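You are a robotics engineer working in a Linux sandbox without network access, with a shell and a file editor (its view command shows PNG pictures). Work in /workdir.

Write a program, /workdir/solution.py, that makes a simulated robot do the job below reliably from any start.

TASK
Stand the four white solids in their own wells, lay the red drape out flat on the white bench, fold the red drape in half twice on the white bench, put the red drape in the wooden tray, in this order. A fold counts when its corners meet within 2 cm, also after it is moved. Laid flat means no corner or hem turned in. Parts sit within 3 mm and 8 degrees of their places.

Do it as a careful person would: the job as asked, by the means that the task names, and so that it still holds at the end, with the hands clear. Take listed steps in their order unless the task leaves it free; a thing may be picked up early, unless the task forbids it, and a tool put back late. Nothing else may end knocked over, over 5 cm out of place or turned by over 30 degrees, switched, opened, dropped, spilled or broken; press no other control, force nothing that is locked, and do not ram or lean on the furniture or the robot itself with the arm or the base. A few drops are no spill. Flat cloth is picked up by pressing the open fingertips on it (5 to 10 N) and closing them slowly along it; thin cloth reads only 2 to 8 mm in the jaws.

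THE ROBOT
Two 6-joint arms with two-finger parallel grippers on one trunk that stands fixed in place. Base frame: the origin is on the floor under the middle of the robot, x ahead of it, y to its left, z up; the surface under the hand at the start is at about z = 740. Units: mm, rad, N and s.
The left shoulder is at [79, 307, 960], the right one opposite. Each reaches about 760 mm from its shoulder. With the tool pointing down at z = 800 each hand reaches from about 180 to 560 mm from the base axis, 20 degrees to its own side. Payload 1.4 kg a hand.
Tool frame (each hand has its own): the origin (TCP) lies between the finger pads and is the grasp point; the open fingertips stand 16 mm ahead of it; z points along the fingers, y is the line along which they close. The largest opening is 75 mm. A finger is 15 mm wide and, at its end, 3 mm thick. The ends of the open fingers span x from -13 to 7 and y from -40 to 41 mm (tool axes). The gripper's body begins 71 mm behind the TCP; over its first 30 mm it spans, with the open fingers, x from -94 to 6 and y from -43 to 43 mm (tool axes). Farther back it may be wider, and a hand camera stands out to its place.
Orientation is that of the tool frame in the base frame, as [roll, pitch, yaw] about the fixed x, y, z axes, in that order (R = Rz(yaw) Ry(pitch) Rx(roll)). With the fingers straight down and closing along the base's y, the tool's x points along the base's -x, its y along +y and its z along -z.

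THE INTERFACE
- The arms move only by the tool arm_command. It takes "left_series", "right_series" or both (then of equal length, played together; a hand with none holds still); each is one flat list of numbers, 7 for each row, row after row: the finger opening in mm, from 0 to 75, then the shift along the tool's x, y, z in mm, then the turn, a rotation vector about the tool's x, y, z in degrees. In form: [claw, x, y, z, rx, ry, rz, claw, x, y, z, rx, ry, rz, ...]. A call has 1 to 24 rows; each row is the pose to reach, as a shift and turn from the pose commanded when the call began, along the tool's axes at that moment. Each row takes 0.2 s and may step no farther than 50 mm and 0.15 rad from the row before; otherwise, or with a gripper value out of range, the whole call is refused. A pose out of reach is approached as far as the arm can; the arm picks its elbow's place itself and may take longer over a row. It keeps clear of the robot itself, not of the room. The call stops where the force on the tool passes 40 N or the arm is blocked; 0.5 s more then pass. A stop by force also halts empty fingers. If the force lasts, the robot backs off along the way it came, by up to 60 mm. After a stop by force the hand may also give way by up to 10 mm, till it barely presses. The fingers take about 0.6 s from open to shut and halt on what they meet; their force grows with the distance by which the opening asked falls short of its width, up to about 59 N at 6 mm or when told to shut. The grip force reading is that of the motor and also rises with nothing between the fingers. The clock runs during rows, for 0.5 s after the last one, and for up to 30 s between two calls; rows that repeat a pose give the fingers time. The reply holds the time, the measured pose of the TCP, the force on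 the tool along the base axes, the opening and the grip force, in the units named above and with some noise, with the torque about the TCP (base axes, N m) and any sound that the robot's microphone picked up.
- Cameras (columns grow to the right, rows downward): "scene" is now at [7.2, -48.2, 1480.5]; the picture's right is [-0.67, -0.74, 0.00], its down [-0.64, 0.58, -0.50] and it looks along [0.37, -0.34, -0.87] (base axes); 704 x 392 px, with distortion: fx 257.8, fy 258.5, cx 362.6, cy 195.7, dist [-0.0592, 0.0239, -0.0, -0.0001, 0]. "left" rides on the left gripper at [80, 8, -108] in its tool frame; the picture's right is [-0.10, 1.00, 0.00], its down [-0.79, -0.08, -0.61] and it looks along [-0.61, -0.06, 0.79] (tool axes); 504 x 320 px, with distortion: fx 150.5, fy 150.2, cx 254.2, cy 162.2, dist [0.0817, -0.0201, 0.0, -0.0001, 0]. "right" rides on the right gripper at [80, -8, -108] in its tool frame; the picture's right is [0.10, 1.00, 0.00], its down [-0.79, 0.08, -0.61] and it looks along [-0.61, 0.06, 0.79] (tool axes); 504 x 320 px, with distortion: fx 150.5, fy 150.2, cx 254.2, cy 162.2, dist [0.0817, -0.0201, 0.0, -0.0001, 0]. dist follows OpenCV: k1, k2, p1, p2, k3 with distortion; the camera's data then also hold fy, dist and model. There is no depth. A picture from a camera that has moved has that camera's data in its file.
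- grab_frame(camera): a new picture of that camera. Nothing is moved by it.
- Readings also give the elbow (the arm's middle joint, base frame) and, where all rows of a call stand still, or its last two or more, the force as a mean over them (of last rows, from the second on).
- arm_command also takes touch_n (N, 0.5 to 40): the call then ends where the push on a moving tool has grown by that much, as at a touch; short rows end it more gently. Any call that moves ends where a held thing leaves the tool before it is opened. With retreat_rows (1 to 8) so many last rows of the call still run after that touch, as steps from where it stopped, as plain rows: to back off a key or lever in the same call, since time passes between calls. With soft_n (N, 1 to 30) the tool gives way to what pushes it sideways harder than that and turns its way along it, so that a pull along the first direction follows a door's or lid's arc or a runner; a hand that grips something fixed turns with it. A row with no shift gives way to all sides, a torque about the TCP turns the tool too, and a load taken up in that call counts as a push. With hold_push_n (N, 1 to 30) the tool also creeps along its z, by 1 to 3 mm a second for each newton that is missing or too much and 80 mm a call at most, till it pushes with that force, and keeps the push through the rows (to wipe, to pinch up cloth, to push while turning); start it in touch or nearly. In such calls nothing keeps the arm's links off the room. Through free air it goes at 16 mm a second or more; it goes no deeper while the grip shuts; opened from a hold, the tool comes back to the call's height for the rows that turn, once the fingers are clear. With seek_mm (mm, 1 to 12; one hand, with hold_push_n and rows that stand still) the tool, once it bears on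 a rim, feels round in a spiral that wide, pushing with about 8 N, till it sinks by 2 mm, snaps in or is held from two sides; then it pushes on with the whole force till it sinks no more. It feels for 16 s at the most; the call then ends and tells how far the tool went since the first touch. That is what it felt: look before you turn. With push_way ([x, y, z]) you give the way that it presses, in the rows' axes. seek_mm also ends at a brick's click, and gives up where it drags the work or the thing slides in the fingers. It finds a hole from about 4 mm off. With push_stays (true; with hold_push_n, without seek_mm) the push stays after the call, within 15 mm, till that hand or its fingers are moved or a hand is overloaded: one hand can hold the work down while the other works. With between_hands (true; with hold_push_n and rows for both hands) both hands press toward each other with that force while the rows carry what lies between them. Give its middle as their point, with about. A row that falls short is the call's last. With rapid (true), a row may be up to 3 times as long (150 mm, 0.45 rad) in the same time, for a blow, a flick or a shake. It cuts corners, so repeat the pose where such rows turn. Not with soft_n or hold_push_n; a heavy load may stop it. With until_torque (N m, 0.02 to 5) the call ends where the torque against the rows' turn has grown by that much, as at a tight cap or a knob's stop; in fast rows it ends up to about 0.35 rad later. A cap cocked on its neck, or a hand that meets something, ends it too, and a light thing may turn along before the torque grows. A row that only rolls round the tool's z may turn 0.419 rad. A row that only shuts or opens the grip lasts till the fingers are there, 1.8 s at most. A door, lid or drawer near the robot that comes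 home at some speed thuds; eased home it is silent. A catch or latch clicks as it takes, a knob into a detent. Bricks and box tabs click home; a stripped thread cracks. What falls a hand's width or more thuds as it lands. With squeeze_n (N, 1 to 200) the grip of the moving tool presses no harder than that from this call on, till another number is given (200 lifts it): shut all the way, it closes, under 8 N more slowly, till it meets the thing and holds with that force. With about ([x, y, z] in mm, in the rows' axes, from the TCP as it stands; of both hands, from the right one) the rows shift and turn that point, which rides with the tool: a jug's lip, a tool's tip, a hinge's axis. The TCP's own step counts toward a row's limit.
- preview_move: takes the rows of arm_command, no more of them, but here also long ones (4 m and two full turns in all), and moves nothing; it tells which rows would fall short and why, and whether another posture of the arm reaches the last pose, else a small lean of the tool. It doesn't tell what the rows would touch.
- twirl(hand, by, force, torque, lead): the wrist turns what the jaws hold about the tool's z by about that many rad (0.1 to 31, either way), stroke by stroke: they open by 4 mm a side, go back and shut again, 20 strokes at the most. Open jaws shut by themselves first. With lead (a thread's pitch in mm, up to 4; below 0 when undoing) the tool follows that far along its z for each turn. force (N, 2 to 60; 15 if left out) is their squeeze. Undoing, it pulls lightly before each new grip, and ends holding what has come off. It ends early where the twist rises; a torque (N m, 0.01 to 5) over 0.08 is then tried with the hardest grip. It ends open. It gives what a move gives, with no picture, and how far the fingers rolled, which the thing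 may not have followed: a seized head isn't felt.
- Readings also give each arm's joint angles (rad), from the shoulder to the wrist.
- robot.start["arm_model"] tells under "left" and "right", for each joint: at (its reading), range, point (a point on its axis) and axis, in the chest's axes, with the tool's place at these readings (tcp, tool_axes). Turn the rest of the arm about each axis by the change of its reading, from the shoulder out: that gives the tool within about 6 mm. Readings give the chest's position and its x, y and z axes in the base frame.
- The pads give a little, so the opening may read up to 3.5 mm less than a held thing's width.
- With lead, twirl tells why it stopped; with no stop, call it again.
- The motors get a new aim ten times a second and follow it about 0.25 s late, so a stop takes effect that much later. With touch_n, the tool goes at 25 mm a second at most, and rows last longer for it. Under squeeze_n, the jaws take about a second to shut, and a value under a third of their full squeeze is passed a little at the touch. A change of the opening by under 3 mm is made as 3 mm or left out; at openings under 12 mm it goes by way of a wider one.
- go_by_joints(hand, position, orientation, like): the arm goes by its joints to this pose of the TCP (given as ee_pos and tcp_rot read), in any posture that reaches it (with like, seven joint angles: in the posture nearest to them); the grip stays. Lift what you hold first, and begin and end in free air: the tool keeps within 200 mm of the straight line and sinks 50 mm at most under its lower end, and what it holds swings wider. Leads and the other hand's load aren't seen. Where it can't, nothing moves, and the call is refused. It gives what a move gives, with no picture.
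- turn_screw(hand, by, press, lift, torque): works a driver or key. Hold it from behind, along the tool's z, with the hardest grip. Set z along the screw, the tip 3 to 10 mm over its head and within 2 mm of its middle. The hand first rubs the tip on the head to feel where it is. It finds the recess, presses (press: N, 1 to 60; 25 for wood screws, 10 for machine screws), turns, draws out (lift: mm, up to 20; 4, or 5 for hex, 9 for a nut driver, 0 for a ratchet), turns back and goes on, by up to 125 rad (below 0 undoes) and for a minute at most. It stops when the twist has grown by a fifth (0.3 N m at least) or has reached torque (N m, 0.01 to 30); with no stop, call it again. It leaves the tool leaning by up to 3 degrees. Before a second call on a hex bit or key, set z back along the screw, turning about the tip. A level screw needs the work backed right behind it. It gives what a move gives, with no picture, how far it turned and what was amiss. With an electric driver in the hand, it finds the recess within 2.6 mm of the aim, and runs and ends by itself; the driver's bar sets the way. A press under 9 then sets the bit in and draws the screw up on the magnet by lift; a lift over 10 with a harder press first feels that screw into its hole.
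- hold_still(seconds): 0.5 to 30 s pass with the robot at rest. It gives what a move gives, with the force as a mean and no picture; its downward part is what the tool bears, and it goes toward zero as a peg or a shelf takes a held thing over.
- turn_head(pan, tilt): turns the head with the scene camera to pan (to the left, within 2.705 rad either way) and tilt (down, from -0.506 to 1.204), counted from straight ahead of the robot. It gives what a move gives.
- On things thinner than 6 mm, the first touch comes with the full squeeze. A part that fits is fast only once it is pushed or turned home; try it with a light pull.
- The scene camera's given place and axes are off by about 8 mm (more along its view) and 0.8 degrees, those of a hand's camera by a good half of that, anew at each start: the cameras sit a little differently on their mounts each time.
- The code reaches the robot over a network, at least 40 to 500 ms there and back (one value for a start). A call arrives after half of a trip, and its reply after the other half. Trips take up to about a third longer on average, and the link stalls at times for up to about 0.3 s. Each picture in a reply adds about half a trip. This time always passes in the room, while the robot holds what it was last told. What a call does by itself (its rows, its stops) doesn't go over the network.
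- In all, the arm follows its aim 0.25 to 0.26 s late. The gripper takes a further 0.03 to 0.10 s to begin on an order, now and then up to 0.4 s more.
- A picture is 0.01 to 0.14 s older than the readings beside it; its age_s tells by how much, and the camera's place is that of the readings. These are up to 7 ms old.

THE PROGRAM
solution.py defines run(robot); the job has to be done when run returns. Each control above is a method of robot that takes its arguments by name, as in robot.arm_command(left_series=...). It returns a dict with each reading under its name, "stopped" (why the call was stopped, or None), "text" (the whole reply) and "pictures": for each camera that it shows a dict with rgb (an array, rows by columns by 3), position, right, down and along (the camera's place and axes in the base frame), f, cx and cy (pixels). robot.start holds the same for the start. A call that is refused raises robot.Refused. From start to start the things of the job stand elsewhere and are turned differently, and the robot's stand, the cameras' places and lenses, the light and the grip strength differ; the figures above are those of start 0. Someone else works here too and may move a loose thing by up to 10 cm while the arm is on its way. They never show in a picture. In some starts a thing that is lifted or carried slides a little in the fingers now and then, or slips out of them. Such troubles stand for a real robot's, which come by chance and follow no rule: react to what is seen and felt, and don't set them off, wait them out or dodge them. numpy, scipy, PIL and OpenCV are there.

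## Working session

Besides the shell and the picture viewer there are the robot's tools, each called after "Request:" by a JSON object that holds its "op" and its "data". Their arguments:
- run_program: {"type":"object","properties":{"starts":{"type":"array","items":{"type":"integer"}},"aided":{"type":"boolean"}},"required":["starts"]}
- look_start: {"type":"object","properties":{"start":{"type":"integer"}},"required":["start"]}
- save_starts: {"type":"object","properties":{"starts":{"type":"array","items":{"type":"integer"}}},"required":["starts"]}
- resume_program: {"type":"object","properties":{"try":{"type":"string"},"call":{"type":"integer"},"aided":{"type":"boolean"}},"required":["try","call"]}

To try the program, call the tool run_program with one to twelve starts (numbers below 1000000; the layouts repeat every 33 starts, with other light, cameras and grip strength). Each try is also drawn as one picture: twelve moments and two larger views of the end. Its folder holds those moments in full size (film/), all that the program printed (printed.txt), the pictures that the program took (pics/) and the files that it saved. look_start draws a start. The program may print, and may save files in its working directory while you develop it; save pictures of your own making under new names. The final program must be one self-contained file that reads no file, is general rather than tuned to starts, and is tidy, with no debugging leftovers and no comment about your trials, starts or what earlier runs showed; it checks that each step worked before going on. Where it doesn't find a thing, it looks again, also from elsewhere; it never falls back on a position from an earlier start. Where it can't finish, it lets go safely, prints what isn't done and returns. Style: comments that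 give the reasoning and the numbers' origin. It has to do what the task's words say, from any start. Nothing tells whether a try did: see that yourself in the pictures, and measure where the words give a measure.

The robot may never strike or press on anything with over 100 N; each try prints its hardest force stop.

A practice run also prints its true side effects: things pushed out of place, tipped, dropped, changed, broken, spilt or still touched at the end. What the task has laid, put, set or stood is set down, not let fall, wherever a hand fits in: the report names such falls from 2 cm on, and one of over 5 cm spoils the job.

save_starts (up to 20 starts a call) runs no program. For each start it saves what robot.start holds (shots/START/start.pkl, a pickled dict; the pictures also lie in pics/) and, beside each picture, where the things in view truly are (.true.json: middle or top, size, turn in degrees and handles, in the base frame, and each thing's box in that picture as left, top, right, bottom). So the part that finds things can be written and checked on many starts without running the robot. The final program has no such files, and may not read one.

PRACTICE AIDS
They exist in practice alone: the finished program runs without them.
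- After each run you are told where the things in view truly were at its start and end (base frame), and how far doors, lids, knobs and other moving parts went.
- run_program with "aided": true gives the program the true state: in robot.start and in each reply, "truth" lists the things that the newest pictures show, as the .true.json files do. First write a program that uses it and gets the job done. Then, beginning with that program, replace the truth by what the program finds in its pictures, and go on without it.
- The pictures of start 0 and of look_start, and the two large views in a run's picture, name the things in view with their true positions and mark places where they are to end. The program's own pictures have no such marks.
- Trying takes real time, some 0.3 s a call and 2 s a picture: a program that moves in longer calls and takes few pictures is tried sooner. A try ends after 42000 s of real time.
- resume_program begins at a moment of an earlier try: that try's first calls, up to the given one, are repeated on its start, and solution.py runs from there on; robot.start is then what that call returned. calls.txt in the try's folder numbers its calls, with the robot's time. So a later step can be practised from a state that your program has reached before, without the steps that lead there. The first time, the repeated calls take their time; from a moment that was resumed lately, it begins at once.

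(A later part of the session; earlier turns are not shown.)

```bash
cd /workdir && cat src/00_head.py src/10_kin.py src/20_motion.py
```

```text
"""Seat four solids in their wells, then spread, fold and stow a drape."""
import copy
import itertools
import re

import cv2
import numpy as np
from scipy.optimize import least_squares
from scipy.spatial.distance import cdist
from scipy.spatial.transform import Rotation
from scipy.stats import siegelslopes

BENCH_Z = 740.0
UP = np.array([0.0, 0.0, 1.0])


class Failed(Exception):
    """A step could not be done; the text says why."""


class Stopped(Failed):
    """A move ended before its last row."""


class Moved(Failed):
    """A thing is not where it was seen, or was not gripped; nothing is spoilt yet."""


def rx(a):
    c, s = np.cos(a), np.sin(a)
    return np.array([[1, 0, 0], [0, c, -s], [0, s, c]])


def ry(a):
    c, s = np.cos(a), np.sin(a)
    return np.array([[c, 0, s], [0, 1, 0], [-s, 0, c]])


def rz(a):
    c, s = np.cos(a), np.sin(a)
    return np.array([[c, -s, 0], [s, c, 0], [0, 0, 1]])


def turn_matrix(vector):
    return cv2.Rodrigues(np.asarray(vector, float))[0]


def turn_vector(matrix):
    return cv2.Rodrigues(np.asarray(matrix, float))[0].ravel()


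def norm(v):
    return np.linalg.norm(v, axis=-1)


def unit(v):
    v = np.asarray(v, float)
    return v / np.maximum(norm(v), 1e-9)[..., None]


def heading(v):
    return np.arctan2(v[1], v[0])


def level(angle):
    """The level unit vector with that heading."""
    return np.array([np.cos(angle), np.sin(angle), 0.0])


def wrap(angle, period=2 * np.pi):
    return (angle + period / 2) % period - period / 2


def at_height(p, z):
    return np.array([p[0], p[1], z], float)


def first(items):
    return items[0]
# ---------------------------------------------------------------- kinematics
# Link lengths and ranges are those of robot.start["arm_model"] with every
# joint turned back to zero; its fixed third joint is left out.

SIDE = {"left": -1.0, "right": 1.0}
SHOULDER = {hand: np.array([60.0, -300.0 * s, 960.0]) for hand, s in SIDE.items()}
Q_LOW = np.array([-2.583, -1.536, 0.035, -1.536, 0.035, -2.059])
Q_HIGH = np.array([3.019, 2.059, 3.054, 1.536, 3.107, 2.059])
SHOULDER_OUT, UPPER_ARM, WRIST = 20.0, 264.0, 74.0
FOREARM = np.array([-60.0, 0.0, 245.0])
HAND = np.array([44.0, 0.0, 166.3])
ELBOW_STRAIGHT = np.arctan2(-FOREARM[0], FOREARM[2])
TIP = 16.0  # the fingertips stand this far ahead of the TCP
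PLATE_CENTRE, PLATE_HALF = np.array([35.0, 0.0, 883.0]), np.array([115.0, 410.0, 12.0])
TRUNK_CORNER = np.array([170.0, 90.0, 850.0])  # of the room that the robot keeps free round its trunk


def chain(hand, q):
    """A point on each joint's axis, the axes, and the tool's place and turn."""
    s = SIDE[hand]
    R = rz(s * q[0])
    across = R[:, 1]
    shoulder = SHOULDER[hand] + SHOULDER_OUT * R[:, 0]
    R = R @ ry(q[1])
    elbow = shoulder + UPPER_ARM * R[:, 2]
    R = R @ ry(q[2])
    wrist = elbow + R @ FOREARM
    R = R @ ry(q[3])
    knuckle, swing = wrist + WRIST * R[:, 2], s * R[:, 0]
    R = R @ rx(s * (q[4] - np.pi / 2)) @ rz(s * q[5])
    points = np.array([SHOULDER[hand], shoulder, elbow, wrist, knuckle, knuckle])
    axes = np.array([s * UP, across, across, across, swing, s * R[:, 2]])
    return points, axes, knuckle + R @ HAND, R


def forward(hand, q):
    return chain(hand, q)[2:]


def jacobian(hand, q, point=None):
    """How a point of the tool (rows 0-2) and its turn (rows 3-5) follow the joints."""
    points, axes, p, _ = chain(hand, q)
    return np.vstack([np.cross(axes, (p if point is None else point) - points).T, axes.T])


def inverse(hand, p, R):
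    """Elbow-up joint angles; for a pose too far out, those of the stretched arm."""
    s = SIDE[hand]
    w = p - R @ HAND - SHOULDER[hand]
    azimuth = heading(w)
    M = rz(-azimuth) @ R
    swing = np.arccos(np.clip(s * M[1, 2], -1, 1))
    pitch = np.arctan2(M[0, 2], M[2, 2]) % (2 * np.pi)
    roll = s * heading(((ry(pitch) @ rx(s * (swing - np.pi / 2))).T @ M)[:, 0])
    out = np.hypot(w[0], w[1]) - SHOULDER_OUT - WRIST * np.sin(pitch)
    up = w[2] - WRIST * np.cos(pitch)
    fore = np.hypot(FOREARM[0], FOREARM[2])
    cosine = (out ** 2 + up ** 2 - UPPER_ARM ** 2 - fore ** 2) / (2 * UPPER_ARM * fore)
    bend = np.arccos(np.clip(cosine, -1, 1))
    lift = np.arctan2(out, up) - np.arctan2(fore * np.sin(bend), UPPER_ARM + fore * np.cos(bend))
    elbow = bend + ELBOW_STRAIGHT
    return np.array([s * azimuth, lift, elbow, pitch - lift - elbow, swing, roll])


def tool_turn(yaw, lean=0.0):
    """Fingers down and closing across the heading yaw, their tips leaning toward it."""
    return rz(yaw) @ ry(np.pi - lean)


def hand_balls(claw):
    """Balls (x, y, z, radius in the tool frame) that cover fingers, body and camera."""
    # Cuts through a finger: z, the x of its sloping edge, half its thickness.
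    cuts = [(15, -8, 1), (2, -17, 2), (-12, -26, 3), (-26, -36, 5), (-40, -45, 8), (-58, -58, 11)]
    balls = [(x, s * (claw / 2 + r), z, r) for z, edge, r in cuts
             for x in np.linspace(edge + r, 6 - r / 2, 3) for s in (-1, 1)]
    balls += [(x, y, -94, 26) for x in (-74, -20) for y in (-22, 22)]
    return np.array(balls + [(42, 0, -130, 22), (88, 0, -118, 26), (-44, 0, -150, 38)], float)


OPEN = 75.0
OPEN_HAND = hand_balls(OPEN)
# The same for upper arm, forearm, wrist and hand, sized by where preview_move lets the arms meet.
LINK_BALLS = [np.array([(0, 0, 60, 50), (0, 0, 130, 45), (0, 0, 200, 55), (0, 0, 264, 65)]),
              np.array([(-55, 0, 60, 50), (-60, 0, 120, 40), (-60, 0, 180, 42), (-60, 0, 245, 50)]),
              np.array([(-60, 0, 30, 40), (-70, 0, 80, 40), (0, 0, 75, 42)]), OPEN_HAND]


def segment_distance(points, a, b):
    parts = np.clip((points - a) @ (b - a) / ((b - a) @ (b - a)), 0, 1)
    return norm(points - a - parts[..., None] * (b - a))


def body_gap(hand, q, balls):
    """Clearance of a hand from the plate that carries the arms, its own arm and the parked one."""
    points, _, p, R = chain(hand, q)
    centres = np.vstack([p + balls[:, :3] @ R.T, points[3:5]])
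    radii = np.append(balls[:, 3], [40, 40])
    gaps = [norm(np.maximum(abs(centres - PLATE_CENTRE) - PLATE_HALF, 0)),
            norm(np.maximum(abs(centres) - TRUNK_CORNER, 0)),
            segment_distance(centres, points[1], points[2]) - 45]
    own, other = SHOULDER[hand], SHOULDER[hand] * [1, -1, 1]
    gaps += [segment_distance(centres, own - 70 * UP, own) - 50,
             segment_distance(centres, other - 70 * UP, other + UPPER_ARM * UP) - 115]
    return (np.min(gaps, 0) - radii).min()


def arms_gap(left, right):
    """Clearance between the arms at these joint angles, from the shoulders to the fingers."""
    covers = []
    for hand, q in zip(SIDE, (left, right)):
        points, _, p, R = chain(hand, q)
        frames = [(point, rz(SIDE[hand] * q[0]) @ ry(pitch)) for point, pitch in zip(points[1:4], np.cumsum(q[1:4]))]
        covers.append(np.vstack([p + balls[:, :3] @ R.T for (p, R), balls in zip(frames + [(p, R)], LINK_BALLS)]))
    radii = np.vstack(LINK_BALLS)[:, 3]
    return (cdist(*covers) - radii[:, None] - radii).min()
# -------------------------------------------------------------------- motion

# The joints are springs (N m per rad) with dry friction: each comes to rest
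# short of its aim by DEAD_BAND, half the width of its hysteresis loop.
STIFFNESS = np.array([80.0, 80.0, 80.0, 10.0, 10.0, 10.0])
DEAD_BAND = np.radians([0.3, 1.45, 1.0, 0.8, 0.65, 0.55])
# Behind the motor, each link trails by the play of its gear.
GEAR_PLAY = np.radians([0.14, 0.08, 0.04, 0.04, 0.07, 0.08])
JITTER = np.radians(0.15)  # the scatter of where a joint comes to rest
ROW_MM, ROW_RAD, CALL_ROWS = 48.0, 0.145, 24  # just inside arm_command's limits
ARMS_APART = 25.0  # each arm may trail its command by some 10 mm
DETOURS = sorted(itertools.product(range(0, 121, 20), range(-60, 121, 20)), key=lambda d: np.hypot(*d))
LIFT = 95.0  # how far a hand comes straight down and goes straight up
CLEAR_Z = BENCH_Z + 115  # a hand above this passes over everything on the bench


def spread_over(knots, count, way=None):
    """So many even steps through knots that lie so far along a way; the first knot is left out."""
    way = np.arange(len(knots)) if way is None else way
    return np.array([np.interp(np.linspace(0, way[-1], count + 1)[1:], way, k) for k in np.transpose(knots)]).T


class Arm:
    """One arm: what it was told, what it reads, and how its readings err."""

    def __init__(self, hand, reading):
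        self.hand, self.shoulder = hand, SHOULDER[hand]
        self.ahead = inverse(hand, self.shoulder + [300, 0, -100], tool_turn(0))
        self.set_error(np.zeros(12))
        self.update(reading)
        self.told, self.claw = self.read, OPEN  # the pose that the next rows count from
        self.forget_aim()

    def forget_aim(self):
        self.drag = np.zeros(6)  # the way that each joint last moved, -1 to 1
        self.aim = self.q        # the true joint angles that are aimed at
        self.push = np.zeros(3)  # the force that the tool is asked to exert
        self.trim = np.zeros(6)  # what settling has added to the command

    def set_error(self, error):
        """Six joint offsets, then a shift and a turn of the whole arm.

        The shift is counted at a tool ahead of the shoulder, where it is least.
        """
        self.error, self.offset, self.turn = error, error[:6], turn_matrix(error[9:])
        read, true = (forward(self.hand, self.ahead + d)[0] for d in (0, self.offset))
        self.shift = read + error[6:9] - self.turn @ true

    def tool(self, q):
        """The true pose of the tool at true joint angles."""
        p, R = forward(self.hand, q)
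        return self.turn @ p + self.shift, self.turn @ R

    def joints(self, p, R):
        return inverse(self.hand, (p - self.shift) @ self.turn, self.turn.T @ R)

    def update(self, reading):
        turn = Rotation.from_euler("xyz", reading[self.hand + "_tcp_rot"]).as_matrix()
        self.read = (np.array(reading[self.hand + "_ee_pos"], float), turn)
        self.width = float(reading[self.hand + "_width"])
        self.force = np.array(reading[self.hand + "_contact_force"], float)

    @property
    def q(self):
        return inverse(self.hand, *self.read) + self.offset - GEAR_PLAY * self.drag

    @property
    def pose(self):
        return self.tool(self.q)

    @property
    def goal(self):
        return self.tool(self.aim)

    def leeways(self, p, R):
        """About the radians left to the joint stops, to singular elbow, wrist and shoulder, and to the robot itself."""
        q = self.joints(p, R)
        short = norm(self.tool(q)[0] - p) if q[2] <= ELBOW_STRAIGHT else 0.0
        return np.append(np.minimum(q - Q_LOW, Q_HIGH - q),
                         [0.5 * (q[2] - ELBOW_STRAIGHT - 0.15) - short / 100, 1.25 - abs(q[4] - np.pi / 2),
                          (norm((p - R @ HAND - self.shoulder)[:2]) - 45) / 300,
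                          (body_gap(self.hand, q, OPEN_HAND) - 8) / 150])

    def leeway(self, p, R):
        return self.leeways(p, R).min()

    def line(self, p, R=None, step=30.0, rows=1, start=None):
        """Joint rows that take the tool along a straight line."""
        p0, R0 = start or self.goal
        turn = turn_vector(R0.T @ (R0 if R is None else R))
        n = int(np.ceil(max(rows, norm(p - p0) / step, norm(turn) * 280 / step)))
        return [self.joints(p0 + t * (p - p0), R0 @ turn_matrix(t * turn))
                for t in np.arange(1, n + 1) / n]

    def swing(self, p, R, floor=CLEAR_Z, step=40.0):
        """Joint rows to a pose: by the joints, but over floor and round the robot itself."""
        def cleared(q):
            place, turn = self.tool(q)
            lowest = (place[2] + OPEN_HAND[:, :3] @ turn[2] - OPEN_HAND[:, 3]).min()
            place = place + max(0.0, floor - lowest) * UP
            out = level(heading(place - self.shoulder))
            for rise, away in DETOURS:
                if self.leeway(place + rise * UP + away * out, turn) > enough:
                    return self.joints(place + rise * UP + away * out, turn)
            return q

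        enough = min(0.08, self.leeway(p, R), self.leeway(*self.goal)) - 0.01
        end = self.joints(p, R)
        knots = np.array([self.aim, *map(cleared, np.linspace(self.aim, end, 25)), end])
        poses = [self.tool(q) for q in knots]
        way = np.cumsum([0] + [max(norm(b[0] - a[0]), 300 * norm(turn_vector(a[1].T @ b[1])), 1e-3)
                               for a, b in zip(poses, poses[1:])])
        self.trim = np.zeros(6)
        return spread_over(knots, int(np.ceil(way[-1] / step)), way)

    def order(self, q, push):
        """The pose to command so that the joints come to q and the tool exerts push."""
        self.drag = np.clip(self.drag + (q - self.aim) / 0.002, -1, 1)
        self.aim, self.push = q, push
        points, _, p, _ = chain(self.hand, q)
        band = DEAD_BAND.copy()
        # The shoulder's friction grows with its load, so with the wrist's reach.
        band[1] *= 0.55 + 0.45 * norm((points[3] - points[1])[:2]) / 380
        spring = jacobian(self.hand, q)[:3].T @ push / 1000 / STIFFNESS
        told = q - self.offset + self.drag * (band + GEAR_PLAY) + spring + self.trim
        told[2] = max(told[2], ELBOW_STRAIGHT + 0.1)
        return forward(self.hand, np.clip(told, Q_LOW + 0.02, Q_HIGH - 0.02))

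    def make_up(self):
        """Add to the command what each joint still lacks, where that is more than its jitter."""
        lack = self.aim - self.q
        matters = abs(lack) > JITTER + GEAR_PLAY
        # A joint that has gone too far must cross its dead band again, and then tends to jump.
        back = matters & (lack * self.drag < 0)
        self.trim += matters * lack - back * np.sign(lack) * 2 * JITTER
        self.drag = np.where(matters, np.sign(lack), self.drag)


def in_short_rows(tracks):
    """The same tracks, with rows put in wherever a step is longer than arm_command takes."""
    rows = {arm: [arm.told] for arm in tracks}
    for poses in zip(*tracks.values()):
        steps = [(p - old[-1][0], turn_vector(old[-1][1].T @ R), claw)
                 for (p, R, claw), old in zip(poses, rows.values())]
        parts = int(max(max(norm(shift) / ROW_MM, norm(turn) / ROW_RAD) for shift, turn, _ in steps)) + 1
        for (shift, turn, claw), old in zip(steps, rows.values()):
            p, R = old[-1][:2]
            old += [(p + t * shift, R @ turn_matrix(t * turn), claw) for t in np.arange(1, parts + 1) / parts]
    return {arm: old[1:] for arm, old in rows.items()}


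class Rig:
    """The robot with its two arms."""

    def __init__(self, robot):
        self.robot = robot
        self.left, self.right = self.arms = [Arm(hand, robot.start) for hand in SIDE]
        self.reply = robot.start

    def note(self, reply):
        self.reply = reply
        for arm in self.arms:
            arm.update(reply)

    def wait(self, seconds):
        self.note(self.robot.hold_still(seconds=seconds))

    def play(self, paths, claw=None, push=(0, 0, 0), rest=2):
        """Run joint rows ({arm: rows}) while the opening and the push ramp to new values.

        The wrists need two rows of rest to catch up.
        """
        n = max(len(path) for path in paths.values())
        tracks = {arm: [] for arm in paths}
        for arm, path in paths.items():
            claw0, push0 = arm.claw, arm.push
            claw1 = claw0 if claw is None else claw[arm] if isinstance(claw, dict) else claw
            for t, q in zip(np.arange(1, n + 1) / n, spread_over([arm.aim, *path], n)):
                pose = arm.order(q, push0 + t * (np.asarray(push) - push0))
                tracks[arm].append((*pose, claw0 + t * (claw1 - claw0)))
            tracks[arm] += tracks[arm][-1:] * rest
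        self.follow(tracks)

    def follow(self, tracks):
        """Command poses ({arm: [(place, turn, opening)]}), call after call.

        A joint that sticks in its dead band can stop a call as blocked, and a
        change in a pinched fold as a lost load; both are worth going on after.
        """
        stops = 0
        while any(tracks.values()):
            tracks = in_short_rows(tracks)
            done = min(CALL_ROWS, *map(len, tracks.values()))
            series = {}
            for arm, track in tracks.items():
                p0, R0 = arm.told
                series[arm.hand + "_series"] = [
                    float(x) for p, R, claw in track[:done]
                    for x in (np.clip(claw, 0, OPEN), *(R0.T @ (p - p0)), *np.degrees(turn_vector(R0.T @ R)))]
            self.note(self.robot.arm_command(**series))
            short = re.search(".*out of reach.*", self.reply["text"])
            trouble = self.reply["stopped"] or (short and short[0])
            if trouble:
                print("  !", trouble[:150], [a.width for a in tracks])  # dev
                row = re.search(r"row (\d+)", trouble)
                done, stops = min(done, int(row[1])) if row else done, stops + 1
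            for arm, track in tracks.items():
                arm.told, arm.claw = track[done - 1][:2], track[done - 1][2]
                if trouble:
                    self.resync(arm)
            if trouble and (stops > 3 or not re.search("blocked|left the", trouble)):
                for arm in tracks:
                    arm.forget_aim()
                raise Stopped(trouble)
            tracks = {arm: track[done - bool(trouble):] for arm, track in tracks.items()}

    def resync(self, arm):
        """Make the commanded pose known again by commanding the present one in the base frame."""
        p, R = arm.told = arm.read
        try:
            self.note(self.robot.go_by_joints(
                hand=arm.hand, position=p.tolist(),
                orientation=Rotation.from_matrix(R).as_euler("xyz").tolist(),
                like=list(self.reply[arm.hand + "_joint angles"])))
        except self.robot.Refused as refusal:
            print("The commanded pose is taken from the reading:", refusal)

    def move(self, arm, p, R=None, step=30.0, **options):
        self.play({arm: arm.line(p, R, step)}, **options)

    def stay(self, arms, rows, **options):
        """Rows in which only the opening or the push changes."""
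        self.play({arm: [arm.aim] * rows for arm in arms}, **options)

    def settle(self, arms, within=2.5, tries=3):
        """Correct the command till the tools read within so many mm of their goals."""
        for _ in range(tries):
            off = [arm for arm in arms if norm(arm.pose[0] - arm.goal[0]) > within]
            if not off:
                return
            for arm in off:
                arm.make_up()
            self.stay(off, 2, rest=0)

    def travel(self, arm, p, R, floor=CLEAR_Z, **options):
        self.play({arm: arm.swing(p, R, floor)}, **options)

    def travel_all(self, poses, **options):
        """Swing arms to poses ({arm: pose}) together, bowing outward as far as keeps them apart."""
        paths = {arm: arm.swing(*pose) for arm, pose in poses.items()}
        if len(paths) == 2:
            n = max(8, *map(len, paths.values()))
            bow = np.outer(np.minimum(1, 2 * np.sin(np.linspace(0, np.pi, n + 1)[1:])), [-1, 0, 0, 0, 0, 0])
            choices = []
            for aside in (0.0, 0.15, 0.3, 0.5, 0.7):
                rows = [spread_over([arm.aim, *paths[arm]], n) + aside * bow for arm in self.arms]
                gap = min(arms_gap(*joints) for joints in list(zip(*rows))[:-1])
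                choices.append((min(gap, ARMS_APART) - 10 * aside, rows))
            paths = dict(zip(self.arms, max(choices, key=first)[1]))
        if paths:
            self.play(paths, **options)

    def let_go(self, arms, claw):
        """Ease the push, open and rise from where the hands truly are."""
        poses = {arm: arm.pose for arm in arms}
        for arm in arms:
            arm.trim = np.zeros(6)
        self.play({arm: arm.line(*pose) for arm, pose in poses.items()}, rest=1)
        self.stay(arms, 3, claw=claw, rest=1)
        self.play({arm: arm.line(p + np.clip(CLEAR_Z + 45 - p[2], 0, LIFT) * UP, step=12)
                   for arm, (p, _) in poses.items()})

    def park(self, arms):
        """Swing arms, folded short, to their own sides, out of the scene camera's way."""
        poses = {}
        for arm in arms:
            yaw = -SIDE[arm.hand] * np.radians(118)
            place = arm.shoulder + 210 * level(yaw) + 20 * UP
            if norm(arm.goal[0] - place) > 30:
                poses[arm] = place, tool_turn(yaw)
        self.travel_all(poses)
```

```bash
cd /workdir && cat src/75_hands.py src/80_spread.py src/65_room.py
```

```text
# -------------------------------------------------------- handling the drape

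FINGERTIP = np.array([0.0, 0.0, TIP])
TIP_HALF = 7.0  # half the length of a fingertip's end
PRESS = 7.0  # N
TIPPED = 0.033  # rad; the outer finger stands 2 mm lower, so that no hem gets under it
SPAN = 58.0  # the opening: one finger on the cloth, the other on the bench beside it
EMPTY = 0.6  # shut fingers read 0 mm, with one layer between them 1.4 mm or more


class Pinch:
    """Where the two fingertips come down. The inner one stays; the outer one shoves a pleat against it."""

    def __init__(self, inner, way, merit=0.0):
        self.inner, self.way, self.merit = at_height(inner, BENCH_Z), way, merit
        self.p, self.outer = self.inner - SPAN / 2 * way, self.inner - SPAN * way
        self.yaw = heading(way) + np.pi / 2


def tip_pinches(point, hems, across, bite=20.0):
    """Ways to pinch a tip of the cloth; it hangs best from fingers that close across the lifted edge."""
    middle = unit(hems[0] + hems[1])
    # From here on the cloth is wide enough for a fingertip that is a few millimetres off.
    base = point + min(14 / norm(np.cross(middle, hems[0])), 30) * middle
    ways = [rz(skew) @ middle for skew in np.radians(np.arange(-45, 46, 15))]
    return [Pinch(base + bite * way, way, 0.2 * way @ across) for way in ways]


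class Grip:
    """A way for an arm to stand on a pinch."""

    def __init__(self, arm, pinch, yaw, lean):
        self.arm, self.pinch, self.yaw, self.lean = arm, pinch, yaw, lean
        self.R = turn_matrix(TIPPED * np.cross(pinch.way, UP)) @ tool_turn(yaw, lean)
        self.merit = pinch.merit - 0.3 * lean ** 2
        self.q = arm.joints(*self.pose())

    def pose(self, height=0.0, shut=False):
        """The tool's pose with the lowest corners of its fingertips so high over the bench."""
        lowest = FINGERTIP - [TIP_HALF * np.clip(8 * self.R[2, 0], -1, 1), 0, 0]
        middle = (self.pinch.inner if shut else self.pinch.p) - self.R @ FINGERTIP
        return at_height(middle, BENCH_Z + height - self.R[2] @ lowest), self.R


def resampled(points, count):
    """So many points at even steps along a broken line, its first point left out."""
    return spread_over(points, count, np.cumsum(np.append(0, norm(np.diff(points, axis=0)) + 1e-6)))


def give_way(wishes, tilts):
    """Tilt hands about their fingertips ({arm: (place, turn)}) no more than reach and the other arm demand.

    The search begins at tilts, a rotation vector for each hand. Gives the new
    tilts, the joint angles by hand, and by how much the worst margin falls short.
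    """
    def poses(x):
        turns = [turn_matrix(tilt) @ R for tilt, (_, R) in zip(x.reshape(-1, 3), wishes.values())]
        return {arm: (tip - R @ FINGERTIP, R) for R, (arm, (tip, _)) in zip(turns, wishes.items())}

    def joints(x):
        return {arm.hand: arm.joints(*pose) for arm, pose in poses(x).items()}

    def lacks(x):
        margins = [arm.leeways(*pose) - 0.1 for arm, pose in poses(x).items()]
        if len(wishes) == 2:
            margins.append([(arms_gap(**joints(x)) - ARMS_APART) / 150])
        return np.maximum(-np.concatenate(margins), 0)

    def residuals(x):
        # A twist about the vertical wrinkles the cloth more than a tilt does.
        return np.concatenate([x * np.tile([1, 1, 1.5], len(wishes)), 0.7 * (x - tilts), 15 * lacks(x)])

    if tilts.any() or lacks(tilts).any():
        tilts = least_squares(lambda x: residuals(x - 1), tilts + 1, diff_step=2e-3, ftol=1e-2, xtol=1e-3,
                              x_scale=0.1, max_nfev=25).x.round(3) - 1
    return tilts, joints(tilts), lacks(tilts).max()


def fingertips(pose):
    return pose[0] + pose[1] @ FINGERTIP


class Hands:
    """Pinching, carrying and releasing cloth."""

    def __init__(self, cell):
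        self.cell = cell
        self.held = {}     # the grip of each arm that holds cloth
        self.bearing = {}  # the turn that is wished for its hand
        self.tilt = {}     # and how that has given way
        self.landed = {}   # where its inner finger truly came down

    def obstacles(self):
        """What the hands must keep clear of; of the tray, only its walls."""
        tray = self.cell.tray
        walls = [TRAY_WALL.at(tray.place(136 * level(side)), tray.R @ rz(side)) for side in np.arange(4) * np.pi / 2]
        return walls + [thing for thing in self.cell.obstacles(but=SHEET) if thing is not tray]

    def grips(self, arm, pinches):
        """The grips of an arm on any of the pinches that are within its reach, the best first."""
        grips, obstacles, balls = [], self.obstacles(), hand_balls(SPAN)
        balls = balls[balls[:, 2] < 0]  # the fingertips are meant to touch the bench
        pinches = [pinch for pinch in pinches if min(
            thing.gap(np.linspace(pinch.outer, pinch.inner, 4) + 6 * UP).min() for thing in obstacles) > 9]
        for pinch, flip in itertools.product(pinches, (0, np.pi)):
            azimuth = heading(pinch.p - arm.shoulder)
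            for lean in LEANS:
                grip = Grip(arm, pinch, azimuth + wrap(pinch.yaw + flip - azimuth), lean)
                ease = self.cell.ease(arm, *grip.pose(), balls, obstacles)
                grip.merit += min(ease, 0.45) - 0.03 * abs(grip.yaw - azimuth)
                grips += [grip] * bool(ease > 0.05)
        return sorted(grips, key=lambda grip: -grip.merit)

    def pair(self, for_left, for_right):
        """The best grips of both hands, on their choices of pinches, that keep the arms apart, or None."""
        lefts = self.grips(self.cell.left, for_left)
        pairs = itertools.product(lefts, lefts and self.grips(self.cell.right, for_right))
        for pair in sorted(pairs, key=lambda pair: -pair[0].merit - pair[1].merit)[:8000]:
            if arms_gap(pair[0].q, pair[1].q) > ARMS_APART:
                return pair
        return None

    def approach(self, grips, outline):
        """Bring the hands over their pinches, and see that the drape still lies as in outline."""
        cell = self.cell
        cell.travel_all({grip.arm: grip.pose(LIFT) for grip in grips}, claw=SPAN, rest=0)
        cell.play({grip.arm: grip.arm.line(*grip.pose(40), 20) for grip in grips})
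        for grip in grips:
            share = outline.agreement(cell.look(grip.arm), grip.pinch.p)
            print("   agreement %.2f" % share, grip.arm.hand, grip.pinch.inner[:2], np.degrees([grip.yaw, grip.lean]).round(), "%.2f" % grip.merit)  # dev
            if share < 0.7:
                raise Moved("the drape no longer lies where it was seen")

    def pinch(self, grips, rows=10):
        """Press the open fingertips down, close them slowly and lift them a little."""
        cell, arms = self.cell, [grip.arm for grip in grips]
        cell.play({grip.arm: grip.arm.line(*grip.pose(25), 20, rows=3) for grip in grips}, claw=SPAN)
        cell.settle(arms, tries=2)
        cell.play({grip.arm: grip.arm.line(*grip.pose(), 6) for grip in grips}, rest=0)
        cell.stay(arms, 3, push=-PRESS * UP)
        for arm in arms: print("   pressed", arm.hand, arm.pose[0] - arm.goal[0], arm.force)  # dev
        for grip in grips:
            self.held[grip.arm], self.bearing[grip.arm], self.tilt[grip.arm] = grip, grip.R, np.zeros(3)
            self.landed[grip.arm] = at_height(fingertips(grip.arm.pose) + SPAN / 2 * grip.pinch.way, BENCH_Z)
        cell.play({grip.arm: grip.arm.line(*grip.pose(shut=True), rows=rows) for grip in grips},
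                  push=-PRESS * UP, claw=0.0)
        for arm in arms: print("   shut", arm.hand, arm.pose[0] - arm.goal[0], arm.force)  # dev
        cell.play({grip.arm: grip.arm.line(*grip.pose(15, shut=True), 7) for grip in grips})
        print("   widths", [arm.width for arm in arms], "call", SPY[0].calls)  # dev

    def take(self, grips, outline):
        self.approach(grips, outline)
        self.pinch(grips)
        if any(grip.arm.width < EMPTY for grip in grips):
            raise Moved("the fingers got no cloth")

    def carry(self, ways, turn=np.eye(3), step=25.0, **options):
        """Take the fingertips along broken lines ({arm: points}) while the hands turn by a matrix.

        Cloth doesn't mind a twist, so the hands give way as far as the arms need it.
        """
        lines, vector = [[fingertips(arm.goal), *points] for arm, points in ways.items()], turn_vector(turn)
        count = int(max(150 * norm(vector), *(norm(np.diff(line, axis=0)).sum() for line in lines)) / step) + 1
        tilts, rows = np.concatenate([self.tilt[arm] for arm in ways]), []
        worst = 0  # dev
        for t, *places in zip(np.arange(1, count + 1) / count, *(resampled(line, count) for line in lines)):
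            tilts, joints, lack = give_way(
                {arm: (p, turn_matrix(t * vector) @ self.bearing[arm]) for arm, p in zip(ways, places)}, tilts)
            worst = max(worst, lack)  # dev
            if lack > 0.2:
                print("   lack %.2f" % lack, places, np.degrees(tilts).round())  # dev
                raise Failed("the hands cannot carry the drape that way")
            rows.append(joints)
        if worst > 0.02 or abs(tilts).max() > 0.5: print("   lack %.2f" % worst, np.degrees(tilts).round())  # dev
        for arm, tilt in zip(ways, tilts.reshape(-1, 3)):
            self.tilt[arm], self.bearing[arm] = tilt, turn @ self.bearing[arm]
        self.cell.play({arm: [row[arm.hand] for row in rows] for arm in ways}, **options)
        if any(arm.claw == 0 and arm.width < EMPTY for arm in ways):
            raise Failed("the drape has slipped from the fingers")

    def abreast(self, frame, span, *stations):
        """Ways for both hands, span apart, through stations (x, z) of a frame."""
        return {arm: [frame.place(np.array([x, side * span / 2, z])) for x, z in stations]
                for arm, side in zip(self.cell.arms, (1, -1))}

    def release(self, toward, opening=50.0, away=0.0):
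        """Open toward one side only, so that the finger that bears on the cloth doesn't drag it; go away and rise."""
        paths, middle = {}, np.mean([arm.goal[0] for arm in self.held], 0)
        for arm in self.held:
            p, R = arm.goal
            out = opening / 2 * R[:, 1] * np.sign(R[:, 1] @ (toward + 0.5 * unit(p - middle)))
            paths[arm] = arm.line(p + out + 2 * max(0.0, -out[2]) * UP, rows=5)
        self.cell.play(paths, claw=opening)
        self.carry({arm: [fingertips(arm.goal) + away + z * UP for z in (0, LIFT)] for arm in self.held}, step=12)
        self.held = {}

    def give_up(self, site):
        """After a mishap: lower what is still held onto the site, and get the hands clear."""
        cell = self.cell
        self.held = {arm: grip for arm, grip in self.held.items() if arm.claw == 0 and arm.width > EMPTY}
        idle = [arm for arm in cell.arms if arm not in self.held]
        if idle:
            cell.let_go(idle, SPAN)
            cell.park(idle)
        if self.held:
            tips = {arm: fingertips(arm.goal) for arm in self.held}
            middle = np.mean(list(tips.values()), 0)
            # Cloth that hangs is brought over the site first; cloth that lies is left there.
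            way = (site.p - middle) * [1, 1, 0] * (middle[2] > CLEAR_Z)
            try:
                self.carry({arm: [tip + way, at_height(tip + way, BENCH_Z + 25)] for arm, tip in tips.items()}, step=20)
                self.release(site.R[:, 0])
            except Failed as trouble:
                print(f"Letting go where the hands are: {trouble}.")
                cell.let_go(list(tips), SPAN)
                self.held = {}

    def stretch(self, most):
        """Draw the hands apart till the cloth between them is taut; gives their distance."""
        left, right = arms = self.cell.arms
        while True:
            ends = [fingertips(arm.goal) for arm in arms]
            asked, span = norm(ends[0] - ends[1]), norm(fingertips(left.pose) - fingertips(right.pose))
            if asked - span > 14 or asked > most:
                print("   stretch %.0f %.0f" % (asked, span))  # dev
                return span
            out = 12 * unit(ends[0] - ends[1])
            self.carry({left: [ends[0] + out], right: [ends[1] - out]})
# ------------------------------------------------------- spreading the drape

HANG = DRAPE - 28  # how much of the drape hangs from the fingertips


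def is_flat(quad):
    """A corner or hem that is turned in takes 30 mm or more, since the cloth is springy."""
    return (quad.outline.area > 0.955 * DRAPE ** 2 and quad.lengths.min() > DRAPE - 18
            and quad.blunt.max() < 8 and quad.waves.max() < 10)


class Spreading:
    """The second step: from a heap to a flat square.

    Two tips of the outline are lifted, pulled apart and drawn over the bench.
    That brings out more of the true corners each time, till two neighbours are held.
    """

    def __init__(self, hands):
        self.cell, self.hands, self.site = hands.cell, hands, None
        self.last_held = []  # where the hands let go

    def run(self):
        cell, hands = self.cell, self.hands
        for _ in range(16):
            cell.glance()
            self.site = clear_site(cell, self.site)
            outline = Outline(cell.glance())
            drape("spread"); keep(cell, site=(self.site.p, self.site.R)); show(outline.view, [], "spread", [outline.points])  # dev
            if is_flat(Quad(outline, self.site.yaw)):
                return
            try:
                grips, turn = self.choose(outline)
                self.take(grips, outline)
                self.lay(turn) if len(grips) == 2 else self.trail(*grips)
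            except Failed as trouble:
                print(f"Taking the drape anew: {trouble}.")
                hands.give_up(self.site)
        raise Failed("the drape would not lie flat")

    def pairs(self, outline):
        """Pairs of tips, anticlockwise, by how likely they are to be the ends of one hem."""
        pairs = []
        for a, b in itertools.permutations(outline.tips(), 2):
            span, way = norm(b.p - a.p), unit(b.p - a.p)
            edge = outline.run(a.index, (b.index - a.index) % len(outline.points) * OUTLINE_STEP)
            bulge = np.cross(edge - a.p, way)[:, 2]
            straight = 1 / (1 + (bulge.max() / 20) ** 2 + (bulge.min() / 40) ** 2)
            merit = (a.cornerness + 0.2) * (b.cornerness + 0.2) * straight * min(span / DRAPE, 2 - span / DRAPE) ** 2
            # The same grips would only give the same shape again.
            if self.last_held and cdist([a.p, b.p], self.last_held).min(1).max() < 70:
                merit *= 0.1 + 0.5 * a.cornerness * b.cornerness
            if span > 170 and len(edge) < 0.55 * len(outline.points):
                pairs.append((merit * self.cell.chance.uniform(0.7, 1), a, b))
        return sorted(pairs, key=first, reverse=True)

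    def choose(self, outline):
        """Grips for both hands and the turn that lines them up with the site; failing that, one grip."""
        for merit, a, b in self.pairs(outline)[:12]:
            across = np.cross(UP, unit(b.p - a.p))
            ways = [(wrap(self.site.yaw + np.pi / 2 - heading(left.p - right.p)), left, right)
                    for left, right in ((a, b), (b, a))]
            for turn, *tips in sorted(ways, key=lambda way: abs(way[0])):
                grips = abs(turn) < 1.9 and self.hands.pair(*(tip_pinches(tip.p, tip.hems, across) for tip in tips))
                if abs(turn) < 1.9: print("  pair %.3f" % merit, [(t.p[:2].round().tolist(), round(float(t.cornerness), 2), is_corner(t.p)) for t in tips], bool(grips))  # dev
                if grips:
                    return grips, turn
        for tip in sorted(outline.tips(), key=lambda tip: self.cell.chance.uniform(0, 0.5) - tip.cornerness):
            grips = self.hands.grips(self.cell.nearest_arm(tip.p), tip_pinches(tip.p, tip.hems, np.zeros(3)))
            if grips:
                return grips[:1], 0.0
        raise Failed("no part of the drape is within reach")

    def take(self, grips, outline):
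        """Pinch; a hand that gets nothing tries again farther in, as a raised tip looks farther out than it is."""
        hands = self.hands
        hands.approach(grips, outline)
        hands.pinch(grips)
        for grip in grips:
            if grip.arm.width < EMPTY:
                deeper = Pinch(grip.pinch.inner + 15 * grip.pinch.way, grip.pinch.way)
                hands.pinch([Grip(grip.arm, deeper, grip.yaw, grip.lean)])

    def lay(self, turn):
        """Lift the drape clear, pull it taut and draw it over the bench."""
        cell, hands = self.cell, self.hands
        span = norm(fingertips(cell.left.pose) - fingertips(cell.right.pose))
        hands.carry({arm: [fingertips(arm.goal) + 120 * UP] for arm in cell.arms}, rest=0)
        hands.carry(hands.abreast(self.site, span, (0, HANG + 45)), rz(turn), step=35)
        span = hands.stretch(560)
        # The hem trails some 35 mm behind where it first hung. Outward is the easier way,
        # unless a hand would have to begin right over its shoulder.
        stations = np.array([(-235, HANG + 20), (-175, HANG - 20), (HANG - DRAPE / 2 - 10, 35), (HANG - DRAPE / 2, 8)])
        starts = hands.abreast(self.site, span, stations[0])
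        way = 1 if min(norm((starts[arm][0] - arm.shoulder)[:2]) for arm in cell.arms) > 185 else -1
        hands.carry(hands.abreast(self.site, span, stations[0] * [way, 1]), rest=4)
        hands.carry(hands.abreast(self.site, min(span, DRAPE), *stations[1:] * [way, 1]), step=20)
        print("   laid", way)  # dev
        self.last_held = [fingertips(arm.goal) for arm in cell.arms]
        hands.release(way * self.site.R[:, 0])

    def trail(self, grip):
        """With one hand, string the drape out across the site, where both hands get at it."""
        side, self.last_held = -SIDE[grip.arm.hand], []
        way = self.site.place(np.array([[0, -60 * side, HANG], [0, 170 * side, 20]]))
        self.hands.carry({grip.arm: [fingertips(grip.arm.goal) + 200 * UP, *way]}, step=20)
        self.hands.release(side * self.site.R[:, 1])
# ---------------------------------------------------------------- making room

DRAPE = 395.0  # the side of the square drape
SHEET = Prism("drape", 4, DRAPE, 0.1)
PINCH_REACH = 662.0  # from a shoulder to a corner; farther out the hand's camera meets the bench
HIDDEN_X = 190.0     # nearer than this, the robot's plate hides the bench from the head
ROOM = 30.0          # wanted round the flat drape, which lands within 20 mm of its aim
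FINGER_ROOM = 45.0   # wanted beside an edge that is to be pinched


def pinched(margin, ample):
    """A cost that is zero for an ample margin, 1 for none and infinite for less."""
    return np.inf if margin < 0 else max(0.0, 1 - margin / ample) ** 2


def site_cost(cell, site):
    """How bad a place is for the flat drape; its x axis is the way in which the drape is drawn out."""
    corners = site.place(site.corners[:4])
    reaches = norm((corners - np.repeat([cell.left.shoulder, cell.right.shoulder], 2, 0))[:, :2])
    cost = pinched(PINCH_REACH - reaches.max(), 70) + pinched(corners[:, 0].min() - HIDDEN_X, 30)
    if cost == np.inf:
        return cost
    beside_holder = room_round(site, [cell.holder]) - ROOM / 2
    # The tray is easy to shift; the filled holder is left alone if at all possible.
    return (cost + pinched(cell.edge_gap(corners).min() - 8, ROOM) + pinched(cell.wall_gap(corners, 0) - 40, ROOM)
            + pinched(room_round(site, [cell.board]) - 8, ROOM) + 1.5 * site.yaw ** 2
            + min(pinched(beside_holder, 40), 1.5 + abs(beside_holder) / 25)
            + max(0.0, FINGER_ROOM - room_round(site, [cell.tray])) / 300)


def free_places(cell, thing, within):
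    """The poses on the bench to which the holder or the tray can slide straight, the nearest first."""
    steps = np.arange(-15, 16) * within / 15
    turns = (0.0, wrap(cell.bench.yaw - thing.yaw, np.pi / 2))[:1 + (thing is cell.tray)]
    others = cell.neighbours(thing)
    least = min(8.0, room_round(thing, others) - 1)
    for x, y, turn in sorted(itertools.product(steps, steps, turns), key=lambda m: np.hypot(*m[:2]) + 150 * abs(m[2])):
        way = [thing.at(thing.p + [t * x, t * y, 0], rz(t * turn) @ thing.R) for t in (1, 0.75, 0.5, 0.25)]
        corners = way[0].place(thing.corners)
        if (cell.edge_gap(corners).min() > -thing.across / 9 and cell.wall_gap(corners, 0) > 20
                and all(room_round(pose, others) > least for pose in way)):
            yield way[0]


def nearest_place(cell, thing, within, suits):
    """The nearest free place that suits and to which a hand can bring the thing, or None."""
    if suits(thing):
        return thing
    tried = []
    for goal in free_places(cell, thing, within):
        if all(norm(goal.p - p) > within / 8 for p in tried) and suits(goal):
            if cell.shift_plan(thing, goal)[0] > 0:
                return goal
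            tried.append(goal.p)
            if len(tried) == 6:
                break
    return None


def plan_site(cell):
    """Where to lay the drape out, and where the holder and the tray must stand for that."""
    sites = [SHEET.at([x, y, BENCH_Z], rz(np.radians(yaw)))
             for x, y, yaw in itertools.product(range(390, 521, 10), range(-450, 451, 10), range(-30, 31, 5))]
    tried = []
    for cost, site in sorted(((site_cost(cell, site), site) for site in sites), key=first):
        if cost == np.inf:
            break
        if all(norm(site.p - p) > 15 for p in tried):
            tried.append(site.p)
            goals = {thing: nearest_place(cell, thing, within, lambda goal: room_round(goal, [site]) > least(goal))
                     for thing, within, least in ((cell.holder, 180, lambda goal: ROOM / (1 + (goal is cell.holder))),
                                                  (cell.tray, 260, lambda goal: FINGER_ROOM))}
            if all(goals.values()):
                print("site", site.p[:2], round(np.degrees(site.yaw)), "%.2f" % cost, len(tried), [(goal.p - thing.p)[:2] for thing, goal in goals.items()])  # dev
                return site, goals
    raise Failed("there is no room to lay the drape out")


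def clear_site(cell, site):
    """The site if it is still free, else a new one, with the holder and the tray shifted off it."""
    if site and room_round(site, [cell.holder, cell.tray]) > 5:
        return site
    site, goals = plan_site(cell)
    for thing, goal in goals.items():
        cell.shift(thing, goal)
    return site
```

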